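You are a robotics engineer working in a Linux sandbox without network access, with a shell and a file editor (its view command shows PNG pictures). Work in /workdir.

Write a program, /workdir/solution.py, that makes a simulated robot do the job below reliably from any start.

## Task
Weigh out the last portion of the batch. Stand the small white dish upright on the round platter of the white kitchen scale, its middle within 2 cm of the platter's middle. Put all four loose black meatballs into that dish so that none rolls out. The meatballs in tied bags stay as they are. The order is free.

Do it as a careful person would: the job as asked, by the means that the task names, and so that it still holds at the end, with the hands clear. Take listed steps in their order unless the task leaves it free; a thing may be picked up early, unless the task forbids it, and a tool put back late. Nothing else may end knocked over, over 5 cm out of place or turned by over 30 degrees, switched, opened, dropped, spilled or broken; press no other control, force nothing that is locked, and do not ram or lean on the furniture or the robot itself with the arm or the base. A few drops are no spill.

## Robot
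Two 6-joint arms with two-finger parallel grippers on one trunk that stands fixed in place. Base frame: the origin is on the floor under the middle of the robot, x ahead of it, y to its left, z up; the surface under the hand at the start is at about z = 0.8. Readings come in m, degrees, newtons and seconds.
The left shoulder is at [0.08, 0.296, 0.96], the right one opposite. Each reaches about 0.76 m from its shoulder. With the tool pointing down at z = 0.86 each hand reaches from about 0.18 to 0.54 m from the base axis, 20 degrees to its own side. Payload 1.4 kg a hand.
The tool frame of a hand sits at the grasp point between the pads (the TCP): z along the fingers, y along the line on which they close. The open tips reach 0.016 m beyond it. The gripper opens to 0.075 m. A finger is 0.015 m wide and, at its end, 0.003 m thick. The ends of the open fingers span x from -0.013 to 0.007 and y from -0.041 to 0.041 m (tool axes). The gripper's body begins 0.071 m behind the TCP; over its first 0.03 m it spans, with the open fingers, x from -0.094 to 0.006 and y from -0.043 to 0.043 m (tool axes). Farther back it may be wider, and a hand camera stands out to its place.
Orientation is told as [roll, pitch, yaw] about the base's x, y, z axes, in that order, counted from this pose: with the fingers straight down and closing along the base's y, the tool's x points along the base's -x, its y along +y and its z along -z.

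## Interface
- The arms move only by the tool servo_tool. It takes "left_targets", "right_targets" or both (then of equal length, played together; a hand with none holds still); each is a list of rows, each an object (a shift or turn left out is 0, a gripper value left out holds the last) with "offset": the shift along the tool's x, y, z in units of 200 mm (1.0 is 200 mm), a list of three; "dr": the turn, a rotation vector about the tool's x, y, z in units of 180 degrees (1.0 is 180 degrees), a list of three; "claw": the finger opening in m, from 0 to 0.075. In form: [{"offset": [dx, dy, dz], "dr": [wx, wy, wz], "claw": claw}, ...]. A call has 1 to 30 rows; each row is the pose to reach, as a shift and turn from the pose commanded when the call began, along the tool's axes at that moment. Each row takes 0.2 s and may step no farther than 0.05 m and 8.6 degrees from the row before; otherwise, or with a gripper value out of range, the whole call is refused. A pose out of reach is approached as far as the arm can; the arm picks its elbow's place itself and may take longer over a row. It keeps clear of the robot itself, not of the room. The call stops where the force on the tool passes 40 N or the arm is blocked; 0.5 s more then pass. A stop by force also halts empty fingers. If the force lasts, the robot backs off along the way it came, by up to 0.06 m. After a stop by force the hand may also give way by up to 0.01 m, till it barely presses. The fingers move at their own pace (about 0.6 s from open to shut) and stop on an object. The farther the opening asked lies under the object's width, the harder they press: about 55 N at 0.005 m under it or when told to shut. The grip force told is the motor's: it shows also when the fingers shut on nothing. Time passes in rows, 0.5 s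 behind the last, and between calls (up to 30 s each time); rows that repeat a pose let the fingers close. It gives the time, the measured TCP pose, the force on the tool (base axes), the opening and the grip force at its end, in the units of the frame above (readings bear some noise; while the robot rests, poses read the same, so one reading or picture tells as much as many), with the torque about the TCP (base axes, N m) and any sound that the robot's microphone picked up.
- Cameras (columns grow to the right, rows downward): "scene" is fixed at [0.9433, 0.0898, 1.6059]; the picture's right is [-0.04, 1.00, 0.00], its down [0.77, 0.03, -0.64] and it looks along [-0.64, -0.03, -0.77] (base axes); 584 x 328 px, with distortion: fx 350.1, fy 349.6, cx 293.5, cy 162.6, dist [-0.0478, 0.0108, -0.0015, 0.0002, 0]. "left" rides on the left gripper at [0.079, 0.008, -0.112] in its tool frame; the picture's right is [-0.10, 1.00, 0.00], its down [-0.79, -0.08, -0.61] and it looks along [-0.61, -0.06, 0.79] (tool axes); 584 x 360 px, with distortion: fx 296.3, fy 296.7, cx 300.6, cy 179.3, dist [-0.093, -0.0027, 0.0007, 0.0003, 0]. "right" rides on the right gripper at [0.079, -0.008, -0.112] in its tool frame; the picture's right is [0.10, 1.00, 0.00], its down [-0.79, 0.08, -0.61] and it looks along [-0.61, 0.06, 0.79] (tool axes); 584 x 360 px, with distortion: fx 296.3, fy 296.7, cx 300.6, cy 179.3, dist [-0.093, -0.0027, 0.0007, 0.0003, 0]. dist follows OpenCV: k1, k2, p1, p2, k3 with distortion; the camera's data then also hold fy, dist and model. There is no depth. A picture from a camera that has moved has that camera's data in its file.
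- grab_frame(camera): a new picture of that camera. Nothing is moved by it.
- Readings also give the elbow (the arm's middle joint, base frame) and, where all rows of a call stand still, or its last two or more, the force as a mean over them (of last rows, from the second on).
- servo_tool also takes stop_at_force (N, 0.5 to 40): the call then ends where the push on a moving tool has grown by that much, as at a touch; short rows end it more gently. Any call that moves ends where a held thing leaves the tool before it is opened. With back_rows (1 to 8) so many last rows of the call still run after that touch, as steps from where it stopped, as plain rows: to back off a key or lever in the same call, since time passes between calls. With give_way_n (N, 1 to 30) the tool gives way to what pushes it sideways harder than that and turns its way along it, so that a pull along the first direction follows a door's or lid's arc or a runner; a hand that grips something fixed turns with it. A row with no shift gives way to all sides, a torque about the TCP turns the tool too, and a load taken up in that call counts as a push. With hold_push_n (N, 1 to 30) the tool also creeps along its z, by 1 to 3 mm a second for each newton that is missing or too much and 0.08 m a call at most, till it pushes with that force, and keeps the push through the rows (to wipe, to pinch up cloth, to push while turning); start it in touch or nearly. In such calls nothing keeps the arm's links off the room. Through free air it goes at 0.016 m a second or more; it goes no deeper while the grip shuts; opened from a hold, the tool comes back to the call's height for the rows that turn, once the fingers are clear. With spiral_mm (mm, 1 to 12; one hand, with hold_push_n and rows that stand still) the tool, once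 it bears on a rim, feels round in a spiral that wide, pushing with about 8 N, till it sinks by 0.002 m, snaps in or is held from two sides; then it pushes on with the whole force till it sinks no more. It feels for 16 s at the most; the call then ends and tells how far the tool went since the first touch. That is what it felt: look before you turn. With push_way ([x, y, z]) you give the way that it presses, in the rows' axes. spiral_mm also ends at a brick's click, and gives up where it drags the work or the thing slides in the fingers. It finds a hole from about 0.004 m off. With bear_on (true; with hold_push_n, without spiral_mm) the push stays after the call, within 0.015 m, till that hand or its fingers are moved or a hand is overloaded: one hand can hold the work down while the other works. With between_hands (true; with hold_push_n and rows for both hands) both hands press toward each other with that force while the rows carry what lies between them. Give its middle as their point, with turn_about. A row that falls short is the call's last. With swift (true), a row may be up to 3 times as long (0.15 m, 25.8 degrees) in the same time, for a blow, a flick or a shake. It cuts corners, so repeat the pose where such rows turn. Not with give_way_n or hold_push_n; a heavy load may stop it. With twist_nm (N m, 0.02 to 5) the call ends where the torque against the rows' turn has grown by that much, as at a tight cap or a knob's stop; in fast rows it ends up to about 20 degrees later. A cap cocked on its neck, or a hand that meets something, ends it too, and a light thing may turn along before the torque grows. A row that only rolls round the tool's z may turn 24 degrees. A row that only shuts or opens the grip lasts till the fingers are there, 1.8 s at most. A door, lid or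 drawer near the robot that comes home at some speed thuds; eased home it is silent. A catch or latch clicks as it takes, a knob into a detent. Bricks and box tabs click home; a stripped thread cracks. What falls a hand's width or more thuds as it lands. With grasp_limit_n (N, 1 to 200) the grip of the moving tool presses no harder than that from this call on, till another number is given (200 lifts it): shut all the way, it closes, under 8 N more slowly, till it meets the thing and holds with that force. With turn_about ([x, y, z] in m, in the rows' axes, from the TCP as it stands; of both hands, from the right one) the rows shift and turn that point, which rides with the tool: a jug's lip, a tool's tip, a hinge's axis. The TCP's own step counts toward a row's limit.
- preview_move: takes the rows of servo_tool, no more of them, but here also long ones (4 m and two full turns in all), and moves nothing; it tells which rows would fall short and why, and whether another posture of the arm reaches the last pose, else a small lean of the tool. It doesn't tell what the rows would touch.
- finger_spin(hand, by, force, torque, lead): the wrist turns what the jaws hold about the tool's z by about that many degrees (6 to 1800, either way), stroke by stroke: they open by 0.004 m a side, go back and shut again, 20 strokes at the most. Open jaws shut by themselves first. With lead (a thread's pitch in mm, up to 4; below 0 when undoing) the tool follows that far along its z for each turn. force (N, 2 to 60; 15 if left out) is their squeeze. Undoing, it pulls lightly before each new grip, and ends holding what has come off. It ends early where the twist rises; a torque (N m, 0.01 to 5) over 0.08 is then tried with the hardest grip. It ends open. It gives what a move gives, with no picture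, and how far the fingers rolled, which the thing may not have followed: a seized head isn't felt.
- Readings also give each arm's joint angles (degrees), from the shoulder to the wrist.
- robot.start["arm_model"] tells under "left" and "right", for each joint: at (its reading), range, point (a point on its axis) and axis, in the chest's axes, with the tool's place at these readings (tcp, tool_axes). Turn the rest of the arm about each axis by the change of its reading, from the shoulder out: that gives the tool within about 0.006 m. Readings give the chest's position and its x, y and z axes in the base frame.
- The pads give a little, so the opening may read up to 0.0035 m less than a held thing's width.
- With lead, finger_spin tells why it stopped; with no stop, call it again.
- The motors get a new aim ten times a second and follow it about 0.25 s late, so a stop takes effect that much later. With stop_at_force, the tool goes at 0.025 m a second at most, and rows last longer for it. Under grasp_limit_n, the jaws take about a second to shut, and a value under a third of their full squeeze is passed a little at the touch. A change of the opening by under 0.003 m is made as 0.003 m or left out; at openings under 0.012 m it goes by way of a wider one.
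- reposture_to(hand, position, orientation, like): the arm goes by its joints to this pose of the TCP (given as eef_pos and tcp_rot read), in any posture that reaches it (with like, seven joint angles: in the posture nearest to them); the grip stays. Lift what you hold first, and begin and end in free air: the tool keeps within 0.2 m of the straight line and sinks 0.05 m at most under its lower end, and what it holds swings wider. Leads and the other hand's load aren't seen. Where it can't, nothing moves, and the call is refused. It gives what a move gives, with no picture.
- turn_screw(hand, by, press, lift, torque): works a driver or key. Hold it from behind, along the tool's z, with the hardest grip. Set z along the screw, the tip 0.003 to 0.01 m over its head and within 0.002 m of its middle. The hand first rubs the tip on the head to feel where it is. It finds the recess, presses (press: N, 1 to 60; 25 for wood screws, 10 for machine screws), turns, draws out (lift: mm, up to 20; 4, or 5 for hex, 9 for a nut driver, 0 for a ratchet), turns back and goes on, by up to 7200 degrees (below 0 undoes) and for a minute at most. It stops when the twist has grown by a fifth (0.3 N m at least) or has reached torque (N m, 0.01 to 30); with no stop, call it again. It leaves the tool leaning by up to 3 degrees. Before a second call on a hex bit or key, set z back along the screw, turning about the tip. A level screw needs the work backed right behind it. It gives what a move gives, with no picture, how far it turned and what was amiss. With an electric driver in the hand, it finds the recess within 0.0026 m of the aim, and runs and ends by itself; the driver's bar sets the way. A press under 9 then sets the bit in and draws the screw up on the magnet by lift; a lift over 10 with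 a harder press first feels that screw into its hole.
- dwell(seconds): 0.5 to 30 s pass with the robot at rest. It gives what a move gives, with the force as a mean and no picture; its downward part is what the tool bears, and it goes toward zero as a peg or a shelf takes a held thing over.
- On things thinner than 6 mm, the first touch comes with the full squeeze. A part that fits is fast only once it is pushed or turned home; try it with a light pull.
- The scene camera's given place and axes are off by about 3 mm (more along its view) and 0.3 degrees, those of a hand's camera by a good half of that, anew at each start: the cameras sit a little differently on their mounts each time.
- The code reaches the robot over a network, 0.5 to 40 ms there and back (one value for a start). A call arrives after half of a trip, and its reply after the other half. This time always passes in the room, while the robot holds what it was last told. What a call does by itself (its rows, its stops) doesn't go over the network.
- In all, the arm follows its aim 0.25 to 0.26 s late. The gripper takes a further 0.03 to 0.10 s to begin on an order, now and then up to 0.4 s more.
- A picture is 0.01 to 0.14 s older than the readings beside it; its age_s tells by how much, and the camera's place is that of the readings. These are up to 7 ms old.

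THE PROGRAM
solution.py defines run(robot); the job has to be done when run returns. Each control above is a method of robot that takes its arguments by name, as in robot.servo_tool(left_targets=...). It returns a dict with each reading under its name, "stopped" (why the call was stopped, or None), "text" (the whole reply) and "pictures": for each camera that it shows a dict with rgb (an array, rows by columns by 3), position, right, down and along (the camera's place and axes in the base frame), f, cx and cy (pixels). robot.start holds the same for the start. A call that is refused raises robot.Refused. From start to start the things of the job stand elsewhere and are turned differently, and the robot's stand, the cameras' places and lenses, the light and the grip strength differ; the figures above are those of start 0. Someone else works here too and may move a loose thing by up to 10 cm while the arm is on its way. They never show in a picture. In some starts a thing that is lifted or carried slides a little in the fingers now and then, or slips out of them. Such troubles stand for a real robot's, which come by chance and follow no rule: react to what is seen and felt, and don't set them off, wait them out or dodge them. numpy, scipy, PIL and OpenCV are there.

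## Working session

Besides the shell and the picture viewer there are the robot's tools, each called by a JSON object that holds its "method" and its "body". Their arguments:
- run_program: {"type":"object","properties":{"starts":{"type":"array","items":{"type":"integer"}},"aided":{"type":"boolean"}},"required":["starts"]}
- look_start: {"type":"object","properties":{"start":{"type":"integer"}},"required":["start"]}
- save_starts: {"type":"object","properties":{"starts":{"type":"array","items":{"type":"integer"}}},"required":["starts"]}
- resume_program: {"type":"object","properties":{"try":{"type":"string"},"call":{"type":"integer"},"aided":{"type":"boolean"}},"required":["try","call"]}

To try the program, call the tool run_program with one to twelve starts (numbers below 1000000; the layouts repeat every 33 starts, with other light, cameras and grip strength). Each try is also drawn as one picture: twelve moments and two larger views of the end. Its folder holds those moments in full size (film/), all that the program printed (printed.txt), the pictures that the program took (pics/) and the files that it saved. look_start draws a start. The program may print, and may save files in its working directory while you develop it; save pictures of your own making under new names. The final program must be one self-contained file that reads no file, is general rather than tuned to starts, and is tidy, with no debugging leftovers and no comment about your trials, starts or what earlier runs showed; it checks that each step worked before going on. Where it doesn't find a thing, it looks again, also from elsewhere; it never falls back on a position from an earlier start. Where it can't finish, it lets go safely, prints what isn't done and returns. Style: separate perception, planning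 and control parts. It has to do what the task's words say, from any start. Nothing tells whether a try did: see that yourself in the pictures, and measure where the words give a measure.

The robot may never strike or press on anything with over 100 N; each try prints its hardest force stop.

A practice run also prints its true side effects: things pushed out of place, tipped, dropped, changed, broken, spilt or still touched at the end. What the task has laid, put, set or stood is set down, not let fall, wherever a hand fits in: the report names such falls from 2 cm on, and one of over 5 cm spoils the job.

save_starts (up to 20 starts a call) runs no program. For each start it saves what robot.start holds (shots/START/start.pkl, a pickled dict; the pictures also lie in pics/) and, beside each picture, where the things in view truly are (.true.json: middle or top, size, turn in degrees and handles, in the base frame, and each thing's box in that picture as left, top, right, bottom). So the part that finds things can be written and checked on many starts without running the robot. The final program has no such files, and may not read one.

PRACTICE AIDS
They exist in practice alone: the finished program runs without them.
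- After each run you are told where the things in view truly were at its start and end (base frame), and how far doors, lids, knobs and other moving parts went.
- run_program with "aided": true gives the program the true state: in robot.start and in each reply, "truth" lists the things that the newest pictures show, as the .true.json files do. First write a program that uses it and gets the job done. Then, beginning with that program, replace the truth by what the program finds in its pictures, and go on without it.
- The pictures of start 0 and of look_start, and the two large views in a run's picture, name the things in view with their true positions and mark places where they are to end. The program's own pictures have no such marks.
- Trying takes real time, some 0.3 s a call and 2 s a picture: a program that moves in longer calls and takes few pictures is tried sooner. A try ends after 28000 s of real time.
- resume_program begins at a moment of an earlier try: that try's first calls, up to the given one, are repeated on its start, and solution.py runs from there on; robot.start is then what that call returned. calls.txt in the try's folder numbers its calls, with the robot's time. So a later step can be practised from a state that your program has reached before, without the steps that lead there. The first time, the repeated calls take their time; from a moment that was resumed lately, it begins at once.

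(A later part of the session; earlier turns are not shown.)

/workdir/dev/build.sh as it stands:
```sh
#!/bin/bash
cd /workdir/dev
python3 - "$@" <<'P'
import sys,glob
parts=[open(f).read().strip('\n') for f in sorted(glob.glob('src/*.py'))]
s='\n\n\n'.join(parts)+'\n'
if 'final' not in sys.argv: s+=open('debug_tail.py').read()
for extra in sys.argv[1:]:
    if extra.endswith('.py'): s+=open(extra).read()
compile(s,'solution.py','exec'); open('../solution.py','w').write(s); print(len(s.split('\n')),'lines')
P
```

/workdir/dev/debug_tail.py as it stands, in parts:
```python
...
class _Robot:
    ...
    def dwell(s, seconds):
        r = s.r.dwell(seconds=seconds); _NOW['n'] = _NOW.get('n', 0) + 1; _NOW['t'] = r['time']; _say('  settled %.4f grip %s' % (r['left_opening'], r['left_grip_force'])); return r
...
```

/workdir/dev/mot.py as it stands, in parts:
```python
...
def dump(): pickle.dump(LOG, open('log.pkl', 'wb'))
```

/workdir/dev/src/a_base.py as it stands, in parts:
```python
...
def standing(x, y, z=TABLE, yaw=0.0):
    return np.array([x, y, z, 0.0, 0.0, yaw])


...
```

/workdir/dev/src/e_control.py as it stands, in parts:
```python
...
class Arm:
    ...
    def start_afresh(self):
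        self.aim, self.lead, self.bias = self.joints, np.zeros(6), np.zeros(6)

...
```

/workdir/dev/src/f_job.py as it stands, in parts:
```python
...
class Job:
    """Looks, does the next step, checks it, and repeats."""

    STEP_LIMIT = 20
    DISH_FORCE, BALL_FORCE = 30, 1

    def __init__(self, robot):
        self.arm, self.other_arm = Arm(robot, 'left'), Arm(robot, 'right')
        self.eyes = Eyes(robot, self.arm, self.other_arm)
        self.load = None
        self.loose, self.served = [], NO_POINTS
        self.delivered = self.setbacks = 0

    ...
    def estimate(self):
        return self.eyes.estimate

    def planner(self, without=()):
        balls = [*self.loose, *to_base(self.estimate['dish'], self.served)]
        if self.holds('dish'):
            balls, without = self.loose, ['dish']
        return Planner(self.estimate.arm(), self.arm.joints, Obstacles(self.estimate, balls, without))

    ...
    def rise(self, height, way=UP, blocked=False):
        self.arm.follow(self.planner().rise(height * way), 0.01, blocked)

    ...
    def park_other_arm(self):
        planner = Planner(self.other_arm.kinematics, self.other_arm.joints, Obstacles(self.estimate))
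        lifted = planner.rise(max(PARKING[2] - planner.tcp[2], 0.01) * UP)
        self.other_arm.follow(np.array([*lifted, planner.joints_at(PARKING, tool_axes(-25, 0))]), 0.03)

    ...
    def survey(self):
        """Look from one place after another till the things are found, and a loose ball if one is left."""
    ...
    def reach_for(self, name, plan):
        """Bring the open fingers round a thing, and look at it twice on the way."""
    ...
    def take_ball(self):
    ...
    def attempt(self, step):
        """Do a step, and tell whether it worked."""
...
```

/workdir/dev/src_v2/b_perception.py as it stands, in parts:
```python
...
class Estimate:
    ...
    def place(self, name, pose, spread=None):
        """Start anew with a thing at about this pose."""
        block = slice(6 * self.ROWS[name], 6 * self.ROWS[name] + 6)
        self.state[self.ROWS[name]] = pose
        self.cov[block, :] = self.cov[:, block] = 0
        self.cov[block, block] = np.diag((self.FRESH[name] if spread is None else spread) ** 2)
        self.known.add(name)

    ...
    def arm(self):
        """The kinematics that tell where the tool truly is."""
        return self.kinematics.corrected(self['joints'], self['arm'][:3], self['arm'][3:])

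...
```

```bash
cd /workdir/dev && cat src/c_eyes.py src/d_planning.py
```

```text
def resting_spots(estimate, place):
    """A grid of the centres that a ball can have in the tray, or elsewhere on the table."""
    spots = ground_grid(TABLE + BALL_RADIUS).reshape(-1, 3)
    from_rim = box_distance(to_local(estimate['tray'], spots), TRAY_OPENING)
    if place == 'tray':
        return spots[from_rim < -0.018] + TRAY_FLOOR * UP
    on_scale = to_local(estimate['scale'], spots)
    spots[box_distance(on_scale - [SCALE_OFFSET, 0, 0], SCALE_BOX) < -0.005, 2] += SCALE_HEIGHT
    spots[np.linalg.norm(on_scale[:, :2], axis=1) < PLATTER_RADIUS, 2] = TABLE + PLATTER_HEIGHT + BALL_RADIUS
    return spots[(from_rim > 0.005) & (np.linalg.norm((spots - estimate['dish'][:3])[:, :2], axis=1) > 0.036)]


def ball_outlines(camera, centres, radius, count=20):
    return centres[:, None] + radius * ring(count) @ np.swapaxes(camera.facing(centres), 1, 2)


def share_in_sight(estimate, camera, centres):
    return estimate.in_sight(camera, ball_outlines(camera, centres, BALL_RADIUS)).mean(1)


def ball_scores(estimate, camera, spots):
    """How much of a sharp outline of a ball's size each spot has, less what is light within it."""
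    outlines = ball_outlines(camera, spots, BALL_RADIUS)
    visible = estimate.in_sight(camera, outlines)
    centres = camera.project(spots)[:, None]
    spokes = camera.project(outlines) - centres
    ways, gradient, votes = unit(spokes), camera.gradient(1.0), 0
    for share in np.linspace(0.8, 1.2, 7):
        slopes = sample(gradient, centres + share * spokes)
        outward = (slopes * ways).sum(-1) - np.abs(slopes[..., 0] * ways[..., 1] - slopes[..., 1] * ways[..., 0])
        votes = np.maximum(votes, np.tanh(outward / 0.07) * (1 - 5 * (share - 1) ** 2))
    core = np.median(sample(camera.light, centres + 0.4 * spokes), axis=1, keepdims=True)
    light = np.clip((sample(camera.light, centres + 0.7 * spokes) - core - 0.25) / 0.3, 0, 1)
    return ((votes - 1.5 * light) * visible).sum(1) / np.maximum(visible.sum(1), 14)


def find_balls(estimate, camera, spots, least):
    """The centres of the balls at these spots that score at least that much, the clearest first."""
    spots = spots[estimate.in_sight(camera, spots)]
    cores = np.median(sample(camera.light, camera.project(ball_outlines(camera, spots, 0.5 * BALL_RADIUS, 8))), axis=1)
    spots = spots[cores < np.percentile(camera.light, 90) - 0.65]
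    scores, found = ball_scores(estimate, camera, spots), []
    while scores.max(initial=0) > least:
        distances = np.linalg.norm(spots - spots[scores.argmax()], axis=1)
        weights = np.maximum(scores - 0.85 * scores.max(), 0) * (distances < 0.006)
        found.append((weights @ spots / weights.sum(), scores.max()))
        scores = scores * (distances > 1.5 * BALL_RADIUS)
    return found


def find_balls_in_dish(estimate, camera, most):
    """The centres, in the dish's frame, of at most so many balls that best cover what is dark inside the dish."""
    dish, grid = estimate['dish'], ground_grid(0.0, ((-0.05, 0.051),) * 2).reshape(-1, 3)
    radii = np.linalg.norm(grid, axis=1)
    mouth = to_base(dish, grid[radii < DISH_RADIUS - 0.004] + DISH_HEIGHT * UP)
    mouth = mouth[camera.sees(mouth)]
    around = to_base(dish, grid[np.abs(radii - DISH_RADIUS) < 0.003] + DISH_HEIGHT * UP)
    white = np.percentile(sample(camera.light, camera.project(around)), 70)
    dark = np.clip((white - 0.6 - sample(camera.light, camera.project(mouth))) / 0.15, -1, 1)
    spots = grid[radii < 0.0255] + (DISH_FLOOR + BALL_RADIUS) * UP
    rays, offsets = unit(mouth - camera.position), to_base(dish, spots) - camera.position
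    covers = (offsets ** 2).sum(1)[:, None] - (offsets @ rays.T) ** 2 < (0.95 * BALL_RADIUS) ** 2
    apart = np.linalg.norm(spots[:, None] - spots, axis=-1) > 1.7 * BALL_RADIUS
    price = 0.25 * np.pi * (BALL_RADIUS / GRID_STEP) ** 2

    def with_best_added(chosen):
        gains = covers @ (dark * ~covers[chosen].any(0)) * apart[chosen].all(0)
        return chosen + [gains.argmax()] if gains.max() > price and len(chosen) < most else chosen

    trials = []
    for first in np.flatnonzero(covers @ dark > price)[::5] if most > 0 else ():
        chosen = [first]
        for _ in range(BALL_COUNT - 1):
            chosen = with_best_added(chosen)
        for _ in range(2 * BALL_COUNT):
            chosen = with_best_added(chosen[1:])
        trials.append(chosen)
    return spots[max(trials, key=lambda chosen: dark @ covers[chosen].any(0) - price * len(chosen), default=[])]


def cover_hand(view, tcp, axes, opening):
    """Leave the gripper out of its own camera's picture."""
    body = np.array([(x, y, z) for x in (-0.094, 0.0065) for y in (-0.055, 0.055) for z in (-0.064, -0.09)])
    for levels in (FINGER[:3, 0], FINGER[2:, 0]):
        for finger in finger_points(opening, levels):
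            view.cover(finger.reshape(-1, 3) @ axes.T + tcp, 5)
    view.cover(body @ axes.T + tcp, 5)


class Eyes:
    """Takes pictures and keeps the estimate up to date with them."""

    FITS = {'scale': 0.45, 'tray': 0.36, 'dish': 0.45, 'ball': 0.33}
    CLEAR_BALL = 0.48

    def __init__(self, robot, arm, other_arm):
        self.robot, self.arm, self.other_arm = robot, arm, other_arm
        self.estimate = Estimate(arm.kinematics)
        view, (tcp, tool) = View(robot.start['pictures']['left']), arm.kinematics.forward(arm.joints)
        self.mount = (view.position - tcp) @ tool, tool.T @ view.axes

    def take(self, camera, hidden):
        """A new picture in which the robot is covered, and with it these points of the tool frame."""
        picture = self.robot.grab_frame(camera=camera)['pictures'][camera]
        if camera == 'scene':
            view = View(picture)
            self.estimate.loosen('scene', Estimate.DRIFT['scene'])
            for part in (arm_parts(self.estimate.arm(), self.arm.joints, self.arm.opening)
                         + arm_parts(self.other_arm.kinematics, self.other_arm.joints, FULLY_OPEN)):
                self.estimate.camera(view).cover(part, 3)
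            return view
        view = View(picture, self.arm.joints).placed(*self.mount)
        self.estimate.loosen('arm', Estimate.DRIFT['arm'])
        if self.arm.opening > FULLY_OPEN - 0.0005:
            fitted, fits = self.estimate.fitted(view, ['fingers'])
            if fits.get('fingers', 0) > 0.7:
                self.estimate = fitted
        tcp, axes = self.estimate.arm().forward(view.joints)
        cover_hand(self.estimate.camera(view), tcp, axes, self.arm.opening)
        self.estimate.camera(view).cover(hidden @ axes.T + tcp, 8)
        return view

    def track(self, view):
        """Correct the estimate by the things that fit the picture; give those and the ones that don't fit."""
        names, missed = sorted(self.estimate.known), set()
        while names:
            fitted, fits = self.estimate.fitted(view, names)
            worst = min(fits, key=lambda name: fits[name] - self.FITS[name], default=None)
            if worst is None or fits[worst] >= self.FITS[worst]:
                self.estimate = fitted
                return set(fits), missed
            names.remove(worst)
            missed.add(worst)
        return set(), missed

    def search(self, view, name):
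        """Look for a thing all over the table, and forget it if it isn't found."""
        camera = self.estimate.camera(view)
        self.estimate.known.discard(name)
        if name != 'dish':
            score, pose = search_outline(camera, name, range(-180, 180, 4) if name == 'scale' else range(-90, 90, 3))
        elif 'scale' in self.estimate.known:
            def from_scale(grid):
                return box_distance(to_local(self.estimate['scale'], grid) - [SCALE_OFFSET, 0, 0], SCALE_BOX)
            score, pose = max(search_dish(camera, TABLE, lambda grid: from_scale(grid) > 0.02),
                              search_dish(camera, TABLE + PLATTER_HEIGHT, lambda grid: from_scale(grid) < 0),
                              key=lambda pair: pair[0])
        else:
            return
        if score > {'scale': 0.45, 'tray': 0.33, 'dish': 0.65}[name]:
            self.estimate.place(name, pose)

    def look(self, camera, search=False, hidden=NO_POINTS):
        """Take a picture and learn from it. With search, things that are unknown or have moved are sought."""
        view = self.take(camera, hidden)
        self.estimate.loosen('dish', Estimate.DRIFT['dish'])
        before = copy.deepcopy(self.estimate)
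        seen, missed = self.track(view)
        wanted = [name for name in ('scale', 'tray', 'dish')
                  if name not in self.estimate.known or (name in missed and camera == 'scene')]
        if search and wanted:
            self.estimate = before
            for name in wanted:
                self.search(view, name)
            seen, missed = self.track(view)
            self.estimate.known -= missed & set(wanted)
        return Sight(self.estimate.camera(view), seen, missed)

    def balls(self, sights, place):
        """The centres of the balls at that place that any of these sights shows."""
        spots, balls = resting_spots(self.estimate, place), []
        for sight in sights:
            for centre, _ in find_balls(self.estimate, sight.camera, spots, self.CLEAR_BALL):
                if all(np.linalg.norm(centre - other) > 1.5 * BALL_RADIUS for other in balls):
                    balls.append(centre)
        return balls

    def balls_in_dish(self, sight, most):
        return find_balls_in_dish(self.estimate, sight.camera, most)


Sight = namedtuple('Sight', 'camera seen missed')


# ====================================================================== planning

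# A pose of the tool at a thing: the TCP's offset from the thing, the tool's axes, the way from there
# to where the approach begins, and the opening that the fingers have room for.
Grip = namedtuple('Grip', 'offset axes retreat opening')


class Setback(Exception):
    """A step can't be done or didn't work."""


class Slip(Setback):
    """The fingers have lost what they were to hold."""


class Obstacles:
    """The things that the hand and its load have to keep clear of."""

    def __init__(self, estimate, balls=(), without=()):
        self.poses = {name: estimate[name] for name in estimate.known - {'ball', *without}}
        self.balls = list(balls)

    def distance(self, points):
        """Signed distances of points from the things. A floor counts as a little farther than it is."""
        z = points[..., 2]
        gaps = [z - TABLE + 0.002, np.maximum(SIDE_LIMIT - points[..., 1], z - SIDE_HEIGHT)]
        if 'tray' in self.poses:
            local = to_local(self.poses['tray'], points)
            inset = -box_distance(local, TRAY_BOX)
            gaps.append(self.from_section(inset, local[..., 2], TRAY_SECTION))
        if 'dish' in self.poses:
            local = to_local(self.poses['dish'], points)
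            radius = np.linalg.norm(local[..., :2], axis=-1)
            gaps.append(self.from_section(radius, local[..., 2], DISH_SECTION) - DISH_WALL / 2)
        if 'scale' in self.poses:
            local = to_local(self.poses['scale'], points)
            gaps.append(np.maximum(box_distance(local - [SCALE_OFFSET, 0, 0], SCALE_BOX), local[..., 2] - PLATTER_HEIGHT))
        gaps += [np.linalg.norm(points - ball, axis=-1) - BALL_RADIUS + 0.002 for ball in self.balls]
        return np.min(gaps, 0)

    @staticmethod
    def from_section(across, z, section):
        beneath = z < np.interp(across, *section.T, left=-1, right=-1)
        return section_distance(across, z, section) * np.where(beneath, -1, 1)

    def room(self, tcps, axes, points):
        """The least distance of points in the tool frame from the things, for each tool pose."""
        return self.distance(points @ np.swapaxes(axes, 1, 2) + tcps[:, None]).min(1)


def combinations(*ranges):
    return [values.ravel() for values in np.meshgrid(*ranges, indexing='ij')]


def angle_between(axes, other):
    return np.degrees(np.linalg.norm(rotvec_of(axes @ other.T), axis=-1))


def ball_points():
    return BALL_RADIUS * unit(np.array([way for way in itertools.product((-1.0, 0.0, 1.0), repeat=3) if any(way)]))


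def dish_points():
    profile = [(0.022, 0.0), *(DISH_SECTION[1:] + [DISH_WALL / 2, 0])]
    return np.vstack([radius * ring(12) + z * UP for radius, z in profile])


def serving_spots(served):
    """Spots for the next ball in the dish's frame, and costs that grow as they leave less room for four in a ring."""
    spots = 0.02 * ring(24) + (DISH_FLOOR + BALL_RADIUS) * UP
    gaps = np.linalg.norm(spots[:, None] - served, axis=-1)
    misfits = [sum((np.roll(gaps[:, i], 6 * corner) for i, corner in enumerate(corners)), np.zeros(len(spots)))
               for corners in itertools.permutations((1, 2, 3), len(served))]
    lifts = np.sqrt(np.maximum((2 * BALL_RADIUS) ** 2 - gaps ** 2, 0)).max(1, initial=0)
    return spots, lifts, 300 * np.min(misfits, 0) + 300 * lifts


class Planner:
    """Plans from the arm's present joint angles, with the arm and the things as they are now estimated."""

    def __init__(self, kinematics, joints, obstacles):
        self.kinematics, self.joints, self.obstacles = kinematics, joints, obstacles
        self.tcp, self.axes = kinematics.forward(joints)

    def choose(self, thing, offsets, axes, retreats, costs, opening, wanted=0.007, least=-0.002):
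        """The cost and the best of these grips. What is lacking of the wanted room adds steeply to the costs."""
        costs = costs + 0.012 * angle_between(axes, self.axes)
        points, best = hand_points(opening), (np.inf, None)
        for batch in np.array_split(np.argsort(costs), len(costs) // 150 + 1):
            if costs[batch[0]] >= best[0]:
                break
            usable = np.ones(len(batch), bool)
            for share in (0, 1):
                q, reached = self.kinematics.inverse(thing + offsets[batch] + share * retreats[batch], axes[batch])
                usable &= reached & self.kinematics.at_ease(q)
            batch = batch[usable]
            if len(batch):
                room = np.min([self.obstacles.room(thing + offsets[batch] + share * retreats[batch], axes[batch], points)
                               for share in (0, 0.15, 0.35, 0.65)], 0)
                lacking = 1000 * np.maximum(wanted - room, 0)
                totals = np.where(room > least, costs[batch] + 0.7 * lacking + 0.3 * lacking ** 2, np.inf)
                i = batch[totals.argmin()]
                best = min(best, (totals.min(), Grip(offsets[i], axes[i], retreats[i], opening)), key=lambda pair: pair[0])
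        return best

    @staticmethod
    def best_of(choices, purpose):
        cost, grip = min(choices, key=lambda pair: pair[0])
        if np.isinf(cost):
            raise Setback(f'no room or reach to {purpose}')
        return grip

    def orientations(self, place, headings, pitches, leans):
        """Axes of the tool at a place, and a cost that grows as they depart from straight down."""
        heading, pitch, lean = combinations(headings, pitches, leans)
        costs = 0.005 * np.abs(heading) + 0.04 * np.abs(pitch) + 0.08 * np.abs(lean)
        return tool_axes(self.kinematics.heading(place) + heading, pitch, lean), costs

    def lookout(self, place, distance):
        """Joint angles at which the hand's camera has a clear view of a place."""
        axes, costs = self.orientations(place, (-30, 0, 30), range(0, 60, 4), (0,))
        offsets = -axes @ [0.15 * distance, 0, distance]
        grip = self.best_of([self.choose(place, offsets, axes, 0 * offsets, costs, FULLY_OPEN, 0.03, 0.02)], 'look')
        return self.joints_at(place + grip.offset, grip.axes)

    def take_ball(self, ball):
        axes, costs = self.orientations(ball, range(-90, 91, 10), range(-15, 51, 3), (-12, -6, 0, 6, 12))
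        retreats = -axes[..., 2] * (0.062 / -axes[:, 2, 2])[:, None]
        options = [(BALL_GRIP, 0.044, 0.0), (BALL_GRIP, 0.038, 1.5), (BALL_GRIP + [0.002, 0, 0.001], 0.038, 2.5)]
        return self.best_of([self.choose(ball, -axes @ point, axes, retreats, costs + extra, opening)
                             for point, opening, extra in options], 'take a meatball')

    def serve_ball(self, dish, served, held, width):
        """Where and how to let go of a ball that is held at this point of the tool: far spots first, and low."""
        spots, lifts, crowding = serving_spots(served)
        crowding -= 100 * spots @ self.bearing(dish[:3])[0]
        axes, costs = self.orientations(dish[:3], range(-90, 91, 15), range(0, 51, 6), (-24, -12, 0, 12, 24))
        which, drop, way = combinations(np.argsort(crowding)[:8], (0.006, 0.009, 0.012, 0.015), range(len(axes)))
        drop = np.maximum(drop, lifts[which] + 0.001)
        centres = to_base(dish, spots[which]) + drop[:, None] * UP
        retreats = 0.045 * unit(UP - 1.5 * axes[way, :, 2])
        choice = self.choose(dish[:3], centres - dish[:3] - axes[way] @ held, axes[way], retreats,
                             0.6 * costs[way] + crowding[which] + 450 * drop, width + 0.008, 0.0055)
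        return self.best_of([choice], 'set the meatball into the dish')

    def take_dish(self, dish, goal):
        """A pinch on the rim, with the fingers along the wall, that also lets the dish be set down at the goal."""
        azimuth, spin = combinations(range(0, 360, 5), (-90, 90))
        around = turn_about(2, azimuth)
        axes = around @ turn_about(1, RIM_SLOPE) @ turn_about(2, spin) @ DOWN_POSE
        offsets = around @ RIM_POINT - axes @ RIM_GRIP
        outward = turn(-10 * self.bearing(goal)[1])
        q, reached = self.kinematics.inverse(goal + offsets @ outward.T, outward @ axes)
        reached &= self.kinematics.at_ease(q)
        costs = np.array([0.0 if reached[spin == way].any() else 20.0 for way in spin])
        tilt = axes_of(np.append(dish[:5], 0))
        axes, offsets = tilt @ axes, offsets @ tilt.T
        costs += 0.02 * np.abs(self.kinematics.inverse(dish[:3] + offsets, axes)[0][:, 5])
        retreats = -0.06 * axes[..., 2]
        return self.best_of([self.choose(dish[:3], offsets, axes, retreats, costs + extra, opening, 0.005, -0.005)
                             for opening, extra in ((0.028, 0.0), (0.02, 1.5), (0.014, 4.0))], 'take the dish')

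    def set_dish(self, goal, dish):
        """The tool's pose that stands the held dish, now at this pose, on the goal, as level as the reach allows."""
        outward, sideways = self.bearing(goal)
        yaw, tilt, short = combinations(range(0, 360, 6), (0, 3, 6, 9, 12), (0.0, 0.004, 0.008))
        level = turn(-tilt[:, None] * sideways) @ turn_about(2, yaw) @ axes_of(dish).T
        feet = DISH_SECTION[1, 0] * np.sin(np.radians(tilt))[:, None] * UP - short[:, None] * outward
        axes, offsets = level @ self.axes, feet + level @ (self.tcp - dish[:3])
        retreats = np.tile(0.025 * UP - 0.012 * outward, (len(axes), 1))
        return self.best_of([self.choose(goal, offsets, axes, retreats, 0.7 * tilt + 700 * short, 0.02, 0.004)],
                            'set the dish down')

    def bearing(self, place):
        """The level directions away from the shoulder, and to the left of that, at a place."""
        return turn_about(2, self.kinematics.heading(place)).T[:2]

    def joints_at(self, tcp, axes):
        q, reached = self.kinematics.inverse(tcp, axes)
        if not np.all(reached):
            raise Setback('a pose is out of reach')
        return q

    def line(self, tcp, swing=0.0):
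        """A joint path that takes the tool along a straight line while the fingers swing outward."""
        shares = np.linspace(0, 1, 7)[1:, None]
        sideways = self.bearing(self.tcp)[1]
        return self.joints_at(self.tcp + shares * (tcp - self.tcp), turn(-swing * shares * sideways) @ self.axes)

    def rise(self, shift):
        """A straight joint path upward, along which the fingers swing outward as far as the reach calls for."""
        for swing in range(0, 30, 2):
            try:
                return self.line(self.tcp + shift, swing)
            except Setback:
                continue
        return np.array([self.joints - shift[2] / 0.008 * SHOULDER])

    def transit(self, goal, points):
        """A joint path to the goal, arched by the shoulder no more than it takes to clear the things."""
        shares = np.linspace(0, 1, 21)[:, None]
        paths = [self.joints + shares * (goal - self.joints) - arch * np.sin(np.pi * shares) ** 0.6 * SHOULDER
                 for arch in (0, 2, 4, 6, 9, 12, 16, 22)]
        for path in paths:
            room = self.obstacles.room(*self.kinematics.forward(path), points)
            if np.all(room >= np.minimum(0.018, np.interp(shares[:, 0], (0, 1), room[[0, -1]])) - 0.002):
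                return path[1:]
        raise Setback('no clear path')
```

```bash
cd /workdir/dev && cat debug_tail.py x_grip.py t_grip3.py show.py
```

```text
# ---- practice-only logging
import pickle as _pk, time as _time, traceback as _tb
np.set_printoptions(precision=1, suppress=True, linewidth=200)
_LOG, _PICS, _NOW = [], [], {'t': 0, 'truth': {}}
def _say(*a): _LOG.append('%6.1f ' % _NOW['t'] + ' '.join(str(x) for x in a))
def _truth(r):
    if 'truth' in r:
        T = {}
        for t in r['truth']: T.setdefault(t['name'], []).append(t)
        _NOW['truth'] = T
def _wrap(cls, name, after=None, before=None):
    f = getattr(cls, name)
    def g(self, *a, **k):
        if before: before(self, *a, **k)
        r = f(self, *a, **k)
        if after: after(self, r, *a, **k)
        return r
    setattr(cls, name, g)
def _sent(self, r, rows, **o):
    _NOW['t'] = r['time']; _NOW['n'] = _NOW.get('n', 0) + 1
    extra = [l for l in r['text'].split('\n') if l and not l.startswith(('time', 'left_', 'right_', 'chest', 'left joints allow', 'right joints allow', 'truth'))]
    if extra or r['stopped']: _say('TEXT', r['stopped'], str(extra)[:400])
    if 'claw' in rows[0]: _say('  claw %.3f -> %.4f grip %s' % (rows[0]['claw'], self.opening, r[self.hand + '_grip_force']))
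    _NOW['F'] = r[self.hand + '_contact_force']
def _moved(self, r, path, *a, **k):
    _say('  move', self.hand, self.kinematics.forward(self.joints)[0] * 1e3, 'miss', (self.kinematics.forward(self.joints)[0] - self.kinematics.forward(path[-1])[0]) * 1e3, 'F', _NOW['F'], 'open %.4f' % self.opening, 'sag', self.aim - self.joints)
def _landed(self, r, thing, grip):
    _say('  LANDED', (self.tool()[0] - thing - grip.offset) * 1e3, 'ang %.1f' % angle_between(self.tool()[1], grip.axes), 'F', _NOW['F'])
def _indish(self, r, sight, *a):
    _say('  in dish', np.round(r[:, :2] * 1e3).astype(int).tolist())
    for P in _PICS[-2:]:
        if P['free'] is sight.camera.free: P['balls'] += list(to_base(self.estimate['dish'], r))
def _prelook(self, camera, **k):
    _NOW['pre'] = self.estimate.arm().forward(self.arm.joints); _NOW['st'] = self.estimate.state.copy(); _NOW['fits'] = []
def _looked(self, sight, camera, **k):
    E = self.estimate; p, R = E.arm().forward(self.arm.joints); p0, R0 = _NOW['pre']
    th = ' '.join('%s%s' % (n[0], np.round((E[n][:3] - _NOW['st'][E.ROWS[n]][:3]) * 1e3, 1).tolist()) for n in ('dish', 'ball') if n in sight.seen)
    _say('LOOK #%d' % (len(_PICS)), camera, 'arm', (p - p0) * 1e3, '%.1fdeg' % np.degrees(np.linalg.norm(rotvec_of(R @ R0.T))), th, ' / '.join(' '.join('%s%.2f' % (n[0], x) for n, x in f.items()) for f in _NOW['fits'] if f), 'MISSED %s' % sight.missed if sight.missed else '')
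    _PICS.append(dict(camera=camera, picture=_NOW['pic'], q=self.arm.joints.copy(), opening=self.arm.opening, free=sight.camera.free, mount=self.mount, state=E.state.copy(), cov=E.cov.copy(), known=set(E.known), t=_NOW['t'], truth=_NOW['truth'], balls=[], step=_NOW.get('step')))
def _balls(self, r, sights, place, *a):
    _say('  balls', place, [np.round(b * 1e3).astype(int).tolist() for b in r])
    for P in _PICS[-2:]: P['balls'] += list(r)
def _planned(name):
    def f(self, g, thing, *a):
        p = np.asarray(thing)[:3] + g.offset
        room = min(self.obstacles.room((p + k * g.retreat)[None], g.axes[None], hand_points(g.opening))[0] for k in (0, .15, .35, .65))
        if name == 'serve_ball': _say('  spot', (g.offset + g.axes @ a[1]) * 1e3, 'held', a[1] * 1e3)
        _say('  plan', name, 'at', np.asarray(thing)[:3] * 1e3, 'off', g.offset * 1e3, 'tilt %.0f lean %.0f open %.0f room %.1f' % (np.degrees(np.arccos(-g.axes[2, 2])), np.degrees(np.arcsin(g.axes[2, 1])), g.opening * 1e3, room * 1e3), 'q', self.kinematics.inverse(p, g.axes)[0].round())
    return f
_wrap(Arm, 'send', _sent); _wrap(Arm, 'follow', _moved); _wrap(Job, 'land', _landed); _wrap(Eyes, 'balls_in_dish', _indish)
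_wrap(Eyes, 'look', _looked, _prelook); _wrap(Eyes, 'balls', _balls)
_wrap(Estimate, 'fitted', lambda s, r, *a: _NOW.setdefault('fits', []).append(r[1]))
for _n in ('take_ball', 'serve_ball', 'take_dish', 'set_dish'): _wrap(Planner, _n, _planned(_n))
for _n in ('survey', 'take_dish', 'stand_dish', 'take_ball', 'serve_ball', 'recover', 'put_back', 'lower_load'):
    _wrap(Job, _n, None, lambda s, *a, _n=_n, **k: (_NOW.update(step=_n), _say('==', _n, 'call', _NOW.get('n', 0))))
_wrap(Job, 'measure_dish_in_hand', lambda s, r: _say('  in hand', s.load.origin * 1e3, 'up', s.load.upright * 100, 'tilt', s.estimate['dish'][3:5], 'foot', s.estimate['dish'][:3] * 1e3))
_attempt = Job.attempt
def _attempted(self, step):
    def logged():
        try: step()
        except Setback as e:
            _say('SETBACK', e, '<', ' '.join(f.name for f in _tb.extract_tb(e.__traceback__) if f.name not in ('g', 'logged'))); raise
    return _attempt(self, logged)
Job.attempt = _attempted
_run = run
class _Robot:
    def __init__(s, robot): s.r = robot
    def __getattr__(s, n): return getattr(s.r, n)
    def dwell(s, seconds):
        r = s.r.dwell(seconds=seconds); _NOW['n'] = _NOW.get('n', 0) + 1; _NOW['t'] = r['time']; _say('  settled %.4f grip %s' % (r['left_opening'], r['left_grip_force'])); return r
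    def grab_frame(s, camera):
        r = s.r.grab_frame(camera=camera); _NOW['pic'] = r['pictures'][camera]; _NOW['n'] = _NOW.get('n', 0) + 1; _truth(r); return r
def run(robot):
    t = _time.time()
    try:
        _run(_Robot(robot))
    except BaseException:
        _say(_tb.format_exc()); raise
    finally:
        _say('real %.0f s, cpu %.0f s' % (_time.time() - t, _time.process_time()))
        open('dbg.txt', 'w').write('\n'.join(_LOG) + '\n')
        for P in _PICS: P['picture'] = dict(P['picture'], rgb=cv2.imencode('.png', P['picture']['rgb'])[1]); P['free'] = cv2.imencode('.png', P['free'])[1]
        _pk.dump(({k: v for k, v in robot.start.items() if k != 'pictures'}, _PICS), open('pics.pkl', 'wb'))
def _grips(self):
    robot, out, rnd = self.arm.robot, [], np.random.default_rng(1)
    def rd(r): return r['left_opening'] * 1e3, r['left_grip_force'], bool(r['stopped']), r['time']
    def go(c, **k): return rd(robot.servo_tool(left_targets=[{'claw': c / 1e3}], **k))
    widths = []
    for k in range(22):
        o, f, s, t = go(36 + 2 * rnd.random(), grasp_limit_n=200); tries = []
        step = round(o - 28.5 + (k > 0) * (k % 2))
        for n in range(8):
            aim = o - step
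            o, f, s, t1 = go(aim + 0.4); tries.append((aim, o, f, s, t1 - t))
            if f >= 2.0 or o < 18: break
            o, _, s, t = go(o + 4); step = 6
        r = rd(robot.dwell(seconds=1.5)); out.append((tries, r))
        widths.append(r[0] + 1.45 * max((r[1] + f) / 2, 0.3) ** 0.65)
        if len(widths) > 2 and max(widths[-2:]) < np.median(widths[:3]) - 3: break
    self.arm.start_afresh(); self.arm.set_fingers(0.036)
    return out
def _test(self):
    self.park_other_arm(); self.survey(); res = []
    balls = list(self.loose)
    for i, b in enumerate(balls):
        try:
            self.loose = [x for x in balls if x is not b]
            self.estimate.place('ball', standing(*b))
            self.reach_for('ball', lambda: self.planner().take_ball(self.estimate['ball'][:3]))
            res.append(_grips(self))
            self.rise(0.06); self.survey()
        except Setback as e: print(e); self.attempt(self.withdraw)
    _pk.dump(res, open('grips.pkl', 'wb'))
Job.run = _test
import glob,pickle,sys,numpy as np
N=0;FF=[];P=[];ODD=[]
for f in sorted(glob.glob(f'/workdir/runs/{sys.argv[1]}*/grips.pkl')):
    line=f.split('/')[-2][4:]
    for g in pickle.load(open(f,'rb')):
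        F=np.array([(t[-1][2]+r[1])/2 for t,r in g]); w=np.array([r[0] for t,r in g])+1.45*np.maximum(F,.3)**.65; N+=len(g); FF+=list(F)
        line+=' | %d w %.1f..%.1f F %.1f-%.1f'%(len(g),np.median(w[:3]),np.median(w[-3:]),F.min(),F.max())
        for i,(t,r) in enumerate(g):
            P+=[(x[1]-x[0],x[2],x[4],x[3]) for x in t]
            dent=i and w[i]<np.median(w[max(i-3,0):i])-1.6
            if dent: ODD.append(f.split('/')[-2][4:]+' DENT? '+' || '.join(' '.join('%.1f%+.1f/%.1f%s(%.1f)'%(x[0],x[1]-x[0],x[2],'!'*x[3],x[4]) for x in t[-4:])+' > %.1f/%.1f'%r[:2] for t,r in g[i-1:i+1]))
    print(line)
print('\n'.join(ODD[:int(sys.argv[2]) if len(sys.argv)>2 else 8]))
P=np.array(P); dev=P[:,0]-P[:,1]/4.5
print(N,'grips; F pct',np.percentile(FF,[0,5,25,50,75,95,100]).round(1),len(P),'probes; off aim',(abs(dev)>0.6).sum(),'free',((abs(dev)>0.6)&(P[:,1]<.35)).sum())
import sys,glob
from common import *
exec(source('abc'))
def read(run):
    import os
    d=f'/workdir/runs/{run}' if os.path.isdir(f'/workdir/runs/{run}') else glob.glob(f'/workdir/runs/{run}*')[0]; st,P=pickle.load(open(d+'/pics.pkl','rb'))
    for p in P: p['picture']['rgb']=cv2.imdecode(p['picture']['rgb'],1); p['free']=cv2.imdecode(p['free'],0)
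    return st,P
def restore(st,p):
    E=Estimate(Kinematics(st,'left')); E.state=p['state'].copy(); E.cov=p['cov'].copy(); E.known=set(p['known'])
    v=View(p['picture'],p['q'] if p['camera']=='left' else None); v.free=p['free']
    if p['camera']=='left':
        t,A=E.kinematics.forward(p['q']); v=v.placed(*p.get('mount',((v.position-t)@A,A.T@v.axes)))
    return E,v
if __name__=='__main__':
    st,P=read(sys.argv[1]); ims=[]; raw='raw' in sys.argv
    for i in [int(a) for a in sys.argv[2:] if a.lstrip('-').isdigit()]:
        p=P[i]; E,v=restore(st,p); im=p['picture']['rgb'].copy() if raw or not E.known else overlay(p['picture']['rgb'],E,v,sorted(E.known),1,extra=p['balls'])
        cv2.putText(im,f"{i} {p['step']}",(3,im.shape[0]-6),0,.5,(255,255,0),1); ims.append(im)
    save('a.png',grid(ims,3 if len(ims)>4 else 2))
```

```bash
cd /workdir/dev && python3 t_grip3.py 051 | tail -n 8 | cut -c1-420; sed -i 's/DISH_FORCE, BALL_FORCE = 30, 1/DISH_FORCE, BALL_FORCE = 30, 5/' src/f_job.py && sed -i 's/STEP_LIMIT = 20/STEP_LIMIT = 6/' src/f_job.py && ./build.sh
```

```text
start23 DENT? 27.8+0.0/0.0(0.7) 25.8+0.0/0.0(0.7) 23.8+0.2/0.8(0.8) 22.0+0.4/2.0!(1.1) > 22.4/1.8 || 22.4+0.2/1.3!(1.1) 20.8+0.0/0.0!(0.8) 18.8+0.2/1.0!(1.0) 17.0+0.6/2.0(0.9) > 17.6/2.1
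start23 DENT? 22.4+0.2/1.3!(1.1) 20.8+0.0/0.0!(0.8) 18.8+0.2/1.0!(1.0) 17.0+0.6/2.0(0.9) > 17.6/2.1 || 22.4-0.0/0.0(1.1) 20.4+0.0/0.1(0.7) 18.4+0.2/1.1!(1.0) 16.6+0.6/2.9(1.0) > 17.2/3.3
start23 DENT? 28.2+0.2/0.1(0.7) 26.2+0.2/0.2(0.7) 24.4-1.6/2.1(0.8) > 25.6/0.0 || 20.4-0.2/0.0!(0.9) 18.4+1.6/0.1(1.7) 18.0+0.2/1.1!(1.0) 16.2+0.6/2.9(0.7) > 16.8/2.7
start23 DENT? 20.4-0.2/0.0!(0.9) 18.4+1.6/0.1(1.7) 18.0+0.2/1.1!(1.0) 16.2+0.6/2.9(0.7) > 16.8/2.7 || 22.8+0.0/0.1(1.0) 20.8+0.0/0.1(1.0) 18.8+0.0/0.9(0.9) 16.8+0.4/2.3(0.9) > 17.2/1.6
start5 DENT? 27.6+0.2/0.9!(0.9) 25.8+0.5/2.4!(1.1) > 26.3/2.7 || 28.2+0.4/1.0(0.7) 26.5+0.4/1.8!(1.0) 25.0+0.0/0.0!(0.8) 23.2-1.4/2.2(0.7) > 24.7/0.0
start5 DENT? 28.2+0.4/1.0(0.7) 26.5+0.4/1.8!(1.0) 25.0+0.0/0.0!(0.8) 23.2-1.4/2.2(0.7) > 24.7/0.0 || 25.7+0.0/0.1(0.7) 23.8+0.0/0.3(1.0) 21.8+0.4/1.5!(0.9) 20.2+0.7/3.5(0.7) > 20.9/3.7
start5 DENT? 25.7+0.0/0.1(0.7) 23.8+0.0/0.3(1.0) 21.8+0.4/1.5!(0.9) 20.2+0.7/3.5(0.7) > 20.9/3.7 || 25.0+0.9/0.1(0.9) 23.9+0.1/0.9(0.7) 22.0+0.3/1.6!(1.0) 20.3+0.7/3.3(1.0) > 21.0/3.5
306 grips; F pct [1.  1.9 2.2 2.5 3.1 3.8 6. ] 1266 probes; off aim 92 free 44
1410 lines
```

{"method": "run_program", "body": {"starts": [16,23,24], "aided": true}}

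```text
start 16: the program ran to its end; ended at 196 s after 122 calls; force stops 0; side effects: meatball broken; picture: runs/052_start16/film.png
truly, at the start (base frame, m): dip dish middle [0.426, 0.128, 0.815], turned -103.0 degrees; scale platter middle [0.465, -0.08, 0.834], turned -90.0 degrees; black meatball middle [0.546, 0.17, 0.814], turned -14.0 degrees; black meatball middle [0.575, 0.115, 0.814], turned -173.0 degrees; black meatball middle [0.539, 0.229, 0.814], turned 145.0 degrees; black meatball middle [0.588, 0.226, 0.815], turned -56.0 degrees; light key middle [0.349, -0.136, 0.828], slid to -0.0 (shut 0.0, open 0.001); tare key middle [0.349, -0.114, 0.828], slid to -0.0 (shut 0.0, open 0.001); power key middle [0.349, -0.092, 0.828], slid to -0.0 (shut 0.0, open 0.001); kitchen scale middle [0.43, -0.08, 0.816], turned -90.0 degrees; tied meatball bag middle [0.662, -0.267, 0.839], turned -90.0 degrees; zip bag of flour middle [0.543, -0.53, 0.828], turned -76.0 degrees; zip bag of flour middle [0.551, -0.536, 0.82], turned -83.0 degrees; zip bag of flour middle [0.559, -0.542, 0.812], turned -93.0 degrees; pack of plastic bags middle [0.669, -0.413, 0.811], turned -92.0 degrees; zip bag of flour middle [0.567, -0.546, 0.804], turned -86.0 degrees
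truly, at the end (base frame, m): dip dish middle [0.467, -0.082, 0.853], turned 166.0 degrees; scale platter middle [0.465, -0.08, 0.834], turned -90.0 degrees; black meatball middle [0.452, -0.09, 0.86], turned -3.0 degrees; black meatball middle [0.477, -0.1, 0.859], turned -161.0 degrees; black meatball middle [0.462, -0.065, 0.859], turned 73.0 degrees; black meatball middle [0.485, -0.076, 0.859], turned 39.0 degrees; power key middle [0.349, -0.092, 0.828], slid to -0.0 (shut 0.0, open 0.001); light key middle [0.349, -0.136, 0.828], slid to -0.0 (shut 0.0, open 0.001); kitchen scale middle [0.43, -0.08, 0.816], turned -90.0 degrees; tare key middle [0.349, -0.114, 0.828], slid to -0.0 (shut 0.0, open 0.001); zip bag of flour middle [0.543, -0.53, 0.828], turned -76.0 degrees; zip bag of flour middle [0.551, -0.536, 0.82], turned -83.0 degrees; steel tray middle [0.659, 0.18, 0.824], turned -93.0 degrees; zip bag of flour middle [0.559, -0.542, 0.812], turned -93.0 degrees; pack of plastic bags middle [0.669, -0.413, 0.811], turned -92.0 degrees; tied meatball bag middle [0.662, -0.267, 0.839], turned -90.0 degrees
truly, parts that move: light key slides from 0 (shut) to 1 (open) mm: -0 at the start, -0 to -0 on the way, -0 at the end; tare key slides from 0 (shut) to 1 (open) mm: -0 at the start, -0 to -0 on the way, -0 at the end; power key slides from 0 (shut) to 1 (open) mm: -0 at the start, -0 to -0 on the way, -0 at the end
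Done: the dish stands on the platter with all the meatballs.

start 23: the program ran to its end; ended at 198 s after 121 calls; force stops 0; side effects: none; picture: runs/052_start23/film.png
truly, at the start (base frame, m): dip dish middle [0.334, 0.161, 0.815], turned 60.0 degrees; scale platter middle [0.465, -0.08, 0.834], turned -90.0 degrees; black meatball middle [0.546, 0.17, 0.814], turned -14.0 degrees; black meatball middle [0.575, 0.115, 0.814], turned -173.0 degrees; black meatball middle [0.539, 0.229, 0.814], turned 145.0 degrees; black meatball middle [0.588, 0.226, 0.815], turned -56.0 degrees; light key middle [0.349, -0.136, 0.828], slid to -0.0 (shut 0.0, open 0.001); tare key middle [0.349, -0.114, 0.828], slid to -0.0 (shut 0.0, open 0.001); power key middle [0.349, -0.092, 0.828], slid to -0.0 (shut 0.0, open 0.001); kitchen scale middle [0.43, -0.08, 0.816], turned -90.0 degrees; tied meatball bag middle [0.662, -0.267, 0.839], turned -90.0 degrees; zip bag of flour middle [0.543, -0.53, 0.828], turned -76.0 degrees; zip bag of flour middle [0.551, -0.536, 0.82], turned -83.0 degrees; zip bag of flour middle [0.559, -0.542, 0.812], turned -93.0 degrees; pack of plastic bags middle [0.669, -0.413, 0.811], turned -92.0 degrees; zip bag of flour middle [0.567, -0.546, 0.804], turned -86.0 degrees
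truly, at the end (base frame, m): dip dish middle [0.468, -0.082, 0.853], turned 99.0 degrees; scale platter middle [0.465, -0.08, 0.834], turned -90.0 degrees; black meatball middle [0.461, -0.099, 0.859], turned -134.0 degrees; black meatball middle [0.482, -0.068, 0.859], turned 168.0 degrees; black meatball middle [0.455, -0.072, 0.859], turned 104.0 degrees; black meatball middle [0.487, -0.092, 0.859], turned -81.0 degrees; power key middle [0.349, -0.092, 0.828], slid to -0.0 (shut 0.0, open 0.001); light key middle [0.349, -0.136, 0.828], slid to -0.0 (shut 0.0, open 0.001); kitchen scale middle [0.43, -0.08, 0.816], turned -90.0 degrees; tare key middle [0.349, -0.114, 0.828], slid to -0.0 (shut 0.0, open 0.001); zip bag of flour middle [0.543, -0.53, 0.828], turned -76.0 degrees; zip bag of flour middle [0.551, -0.536, 0.82], turned -83.0 degrees; steel tray middle [0.659, 0.18, 0.824], turned -93.0 degrees; zip bag of flour middle [0.559, -0.542, 0.812], turned -93.0 degrees; zip bag of flour middle [0.567, -0.546, 0.804], turned -86.0 degrees; pack of plastic bags middle [0.669, -0.413, 0.811], turned -92.0 degrees
truly, parts that move: light key slides from 0 (shut) to 1 (open) mm: -0 at the start, -0 to -0 on the way, -0 at the end; tare key slides from 0 (shut) to 1 (open) mm: -0 at the start, -0 to -0 on the way, -0 at the end; power key slides from 0 (shut) to 1 (open) mm: -0 at the start, -0 to -0 on the way, -0 at the end
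Done: the dish stands on the platter with all the meatballs.

start 24: the program ran to its end; ended at 188 s after 121 calls; force stops 0; side effects: none; picture: runs/052_start24/film.png
truly, at the start (base frame, m): dip dish middle [0.353, 0.19, 0.815], turned 47.0 degrees; scale platter middle [0.465, -0.08, 0.834], turned -90.0 degrees; black meatball middle [0.546, 0.17, 0.814], turned -14.0 degrees; black meatball middle [0.575, 0.115, 0.814], turned -173.0 degrees; black meatball middle [0.539, 0.229, 0.814], turned 145.0 degrees; black meatball middle [0.588, 0.226, 0.815], turned -56.0 degrees; light key middle [0.349, -0.136, 0.828], slid to -0.0 (shut 0.0, open 0.001); tare key middle [0.349, -0.114, 0.828], slid to -0.0 (shut 0.0, open 0.001); power key middle [0.349, -0.092, 0.828], slid to -0.0 (shut 0.0, open 0.001); kitchen scale middle [0.43, -0.08, 0.816], turned -90.0 degrees; tied meatball bag middle [0.662, -0.267, 0.839], turned -90.0 degrees; zip bag of flour middle [0.543, -0.53, 0.828], turned -76.0 degrees; zip bag of flour middle [0.551, -0.536, 0.82], turned -83.0 degrees; zip bag of flour middle [0.559, -0.542, 0.812], turned -93.0 degrees; pack of plastic bags middle [0.669, -0.413, 0.811], turned -92.0 degrees; zip bag of flour middle [0.567, -0.546, 0.804], turned -86.0 degrees
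truly, at the end (base frame, m): dip dish middle [0.465, -0.081, 0.853], turned -41.0 degrees; scale platter middle [0.465, -0.08, 0.834], turned -90.0 degrees; black meatball middle [0.474, -0.068, 0.859], turned -124.0 degrees; black meatball middle [0.457, -0.102, 0.859], turned 157.0 degrees; black meatball middle [0.447, -0.075, 0.859], turned 121.0 degrees; black meatball middle [0.483, -0.093, 0.86], turned -59.0 degrees; power key middle [0.349, -0.092, 0.828], slid to -0.0 (shut 0.0, open 0.001); kitchen scale middle [0.43, -0.08, 0.816], turned -90.0 degrees; light key middle [0.349, -0.136, 0.828], slid to -0.0 (shut 0.0, open 0.001); tare key middle [0.349, -0.114, 0.828], slid to -0.0 (shut 0.0, open 0.001); zip bag of flour middle [0.543, -0.53, 0.828], turned -76.0 degrees; zip bag of flour middle [0.551, -0.536, 0.82], turned -83.0 degrees; zip bag of flour middle [0.559, -0.542, 0.812], turned -93.0 degrees; steel tray middle [0.659, 0.18, 0.824], turned -93.0 degrees; zip bag of flour middle [0.567, -0.546, 0.804], turned -86.0 degrees; pack of plastic bags middle [0.669, -0.413, 0.811], turned -92.0 degrees
truly, parts that move: light key slides from 0 (shut) to 1 (open) mm: -0 at the start, -0 to -0 on the way, -0 at the end; tare key slides from 0 (shut) to 1 (open) mm: -0 at the start, -0 to -0 on the way, -0 at the end; power key slides from 0 (shut) to 1 (open) mm: -0 at the start, -0 to -0 on the way, -0 at the end
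Done: the dish stands on the platter with all the meatballs.
```

```bash
cd /workdir/dev && cat > x_grip2.py <<'P'
def _grips(self, seed):
    robot, out, rnd = self.arm.robot, [], np.random.default_rng(seed)
    def rd(r): return r['left_opening'] * 1e3, r['left_grip_force'], bool(r['stopped']), r['time']
    def go(c, **k): return rd(robot.servo_tool(left_targets=[{'claw': c / 1e3}], **k))
    def give(f): return 1.45 * max(f, 0.0) ** 0.65
    def trial(start, limit):
        a = go(start + 3, grasp_limit_n=limit); b = go(a[0] - 2); c = go(b[0] - 2); d = rd(robot.dwell(seconds=0.6))
        out.append((limit, start, a, b, c, d)); return d[0], (c[1] + d[1]) / 2
    clear = 31.0
    for n in range(8):
        o, f = trial(clear, 9)
        if f > 0.9: break
        clear = o + 1.3
    widths = [o + give(f)]
    for k in range(26):
        w = np.median(widths[-3:])
        o, f = trial(max(w + rnd.uniform(-0.8, 1.0), o + 0.6), (9, 200)[rnd.integers(2)])
        widths.append(o + give(f) if f > 0.5 else o)
        if w < np.median(widths[:3]) - 5: break
    self.arm.start_afresh(); go(36)
    return out
def _test(self):
    self.park_other_arm(); self.survey(); res = []
    balls = list(self.loose)
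    for i, b in enumerate(balls):
        try:
            self.loose = [x for x in balls if x is not b]
            self.estimate.place('ball', standing(*b))
            self.reach_for('ball', lambda: self.planner().take_ball(self.estimate['ball'][:3]))
            res.append(_grips(self, int(b[0] * 1e6)))
            self.rise(0.06); self.survey()
        except Setback as e: print(e); self.attempt(self.withdraw)
    _pk.dump(res, open('grips.pkl', 'wb'))
Job.run = _test
P
./build.sh x_grip2.py
```

```text
1444 lines
```

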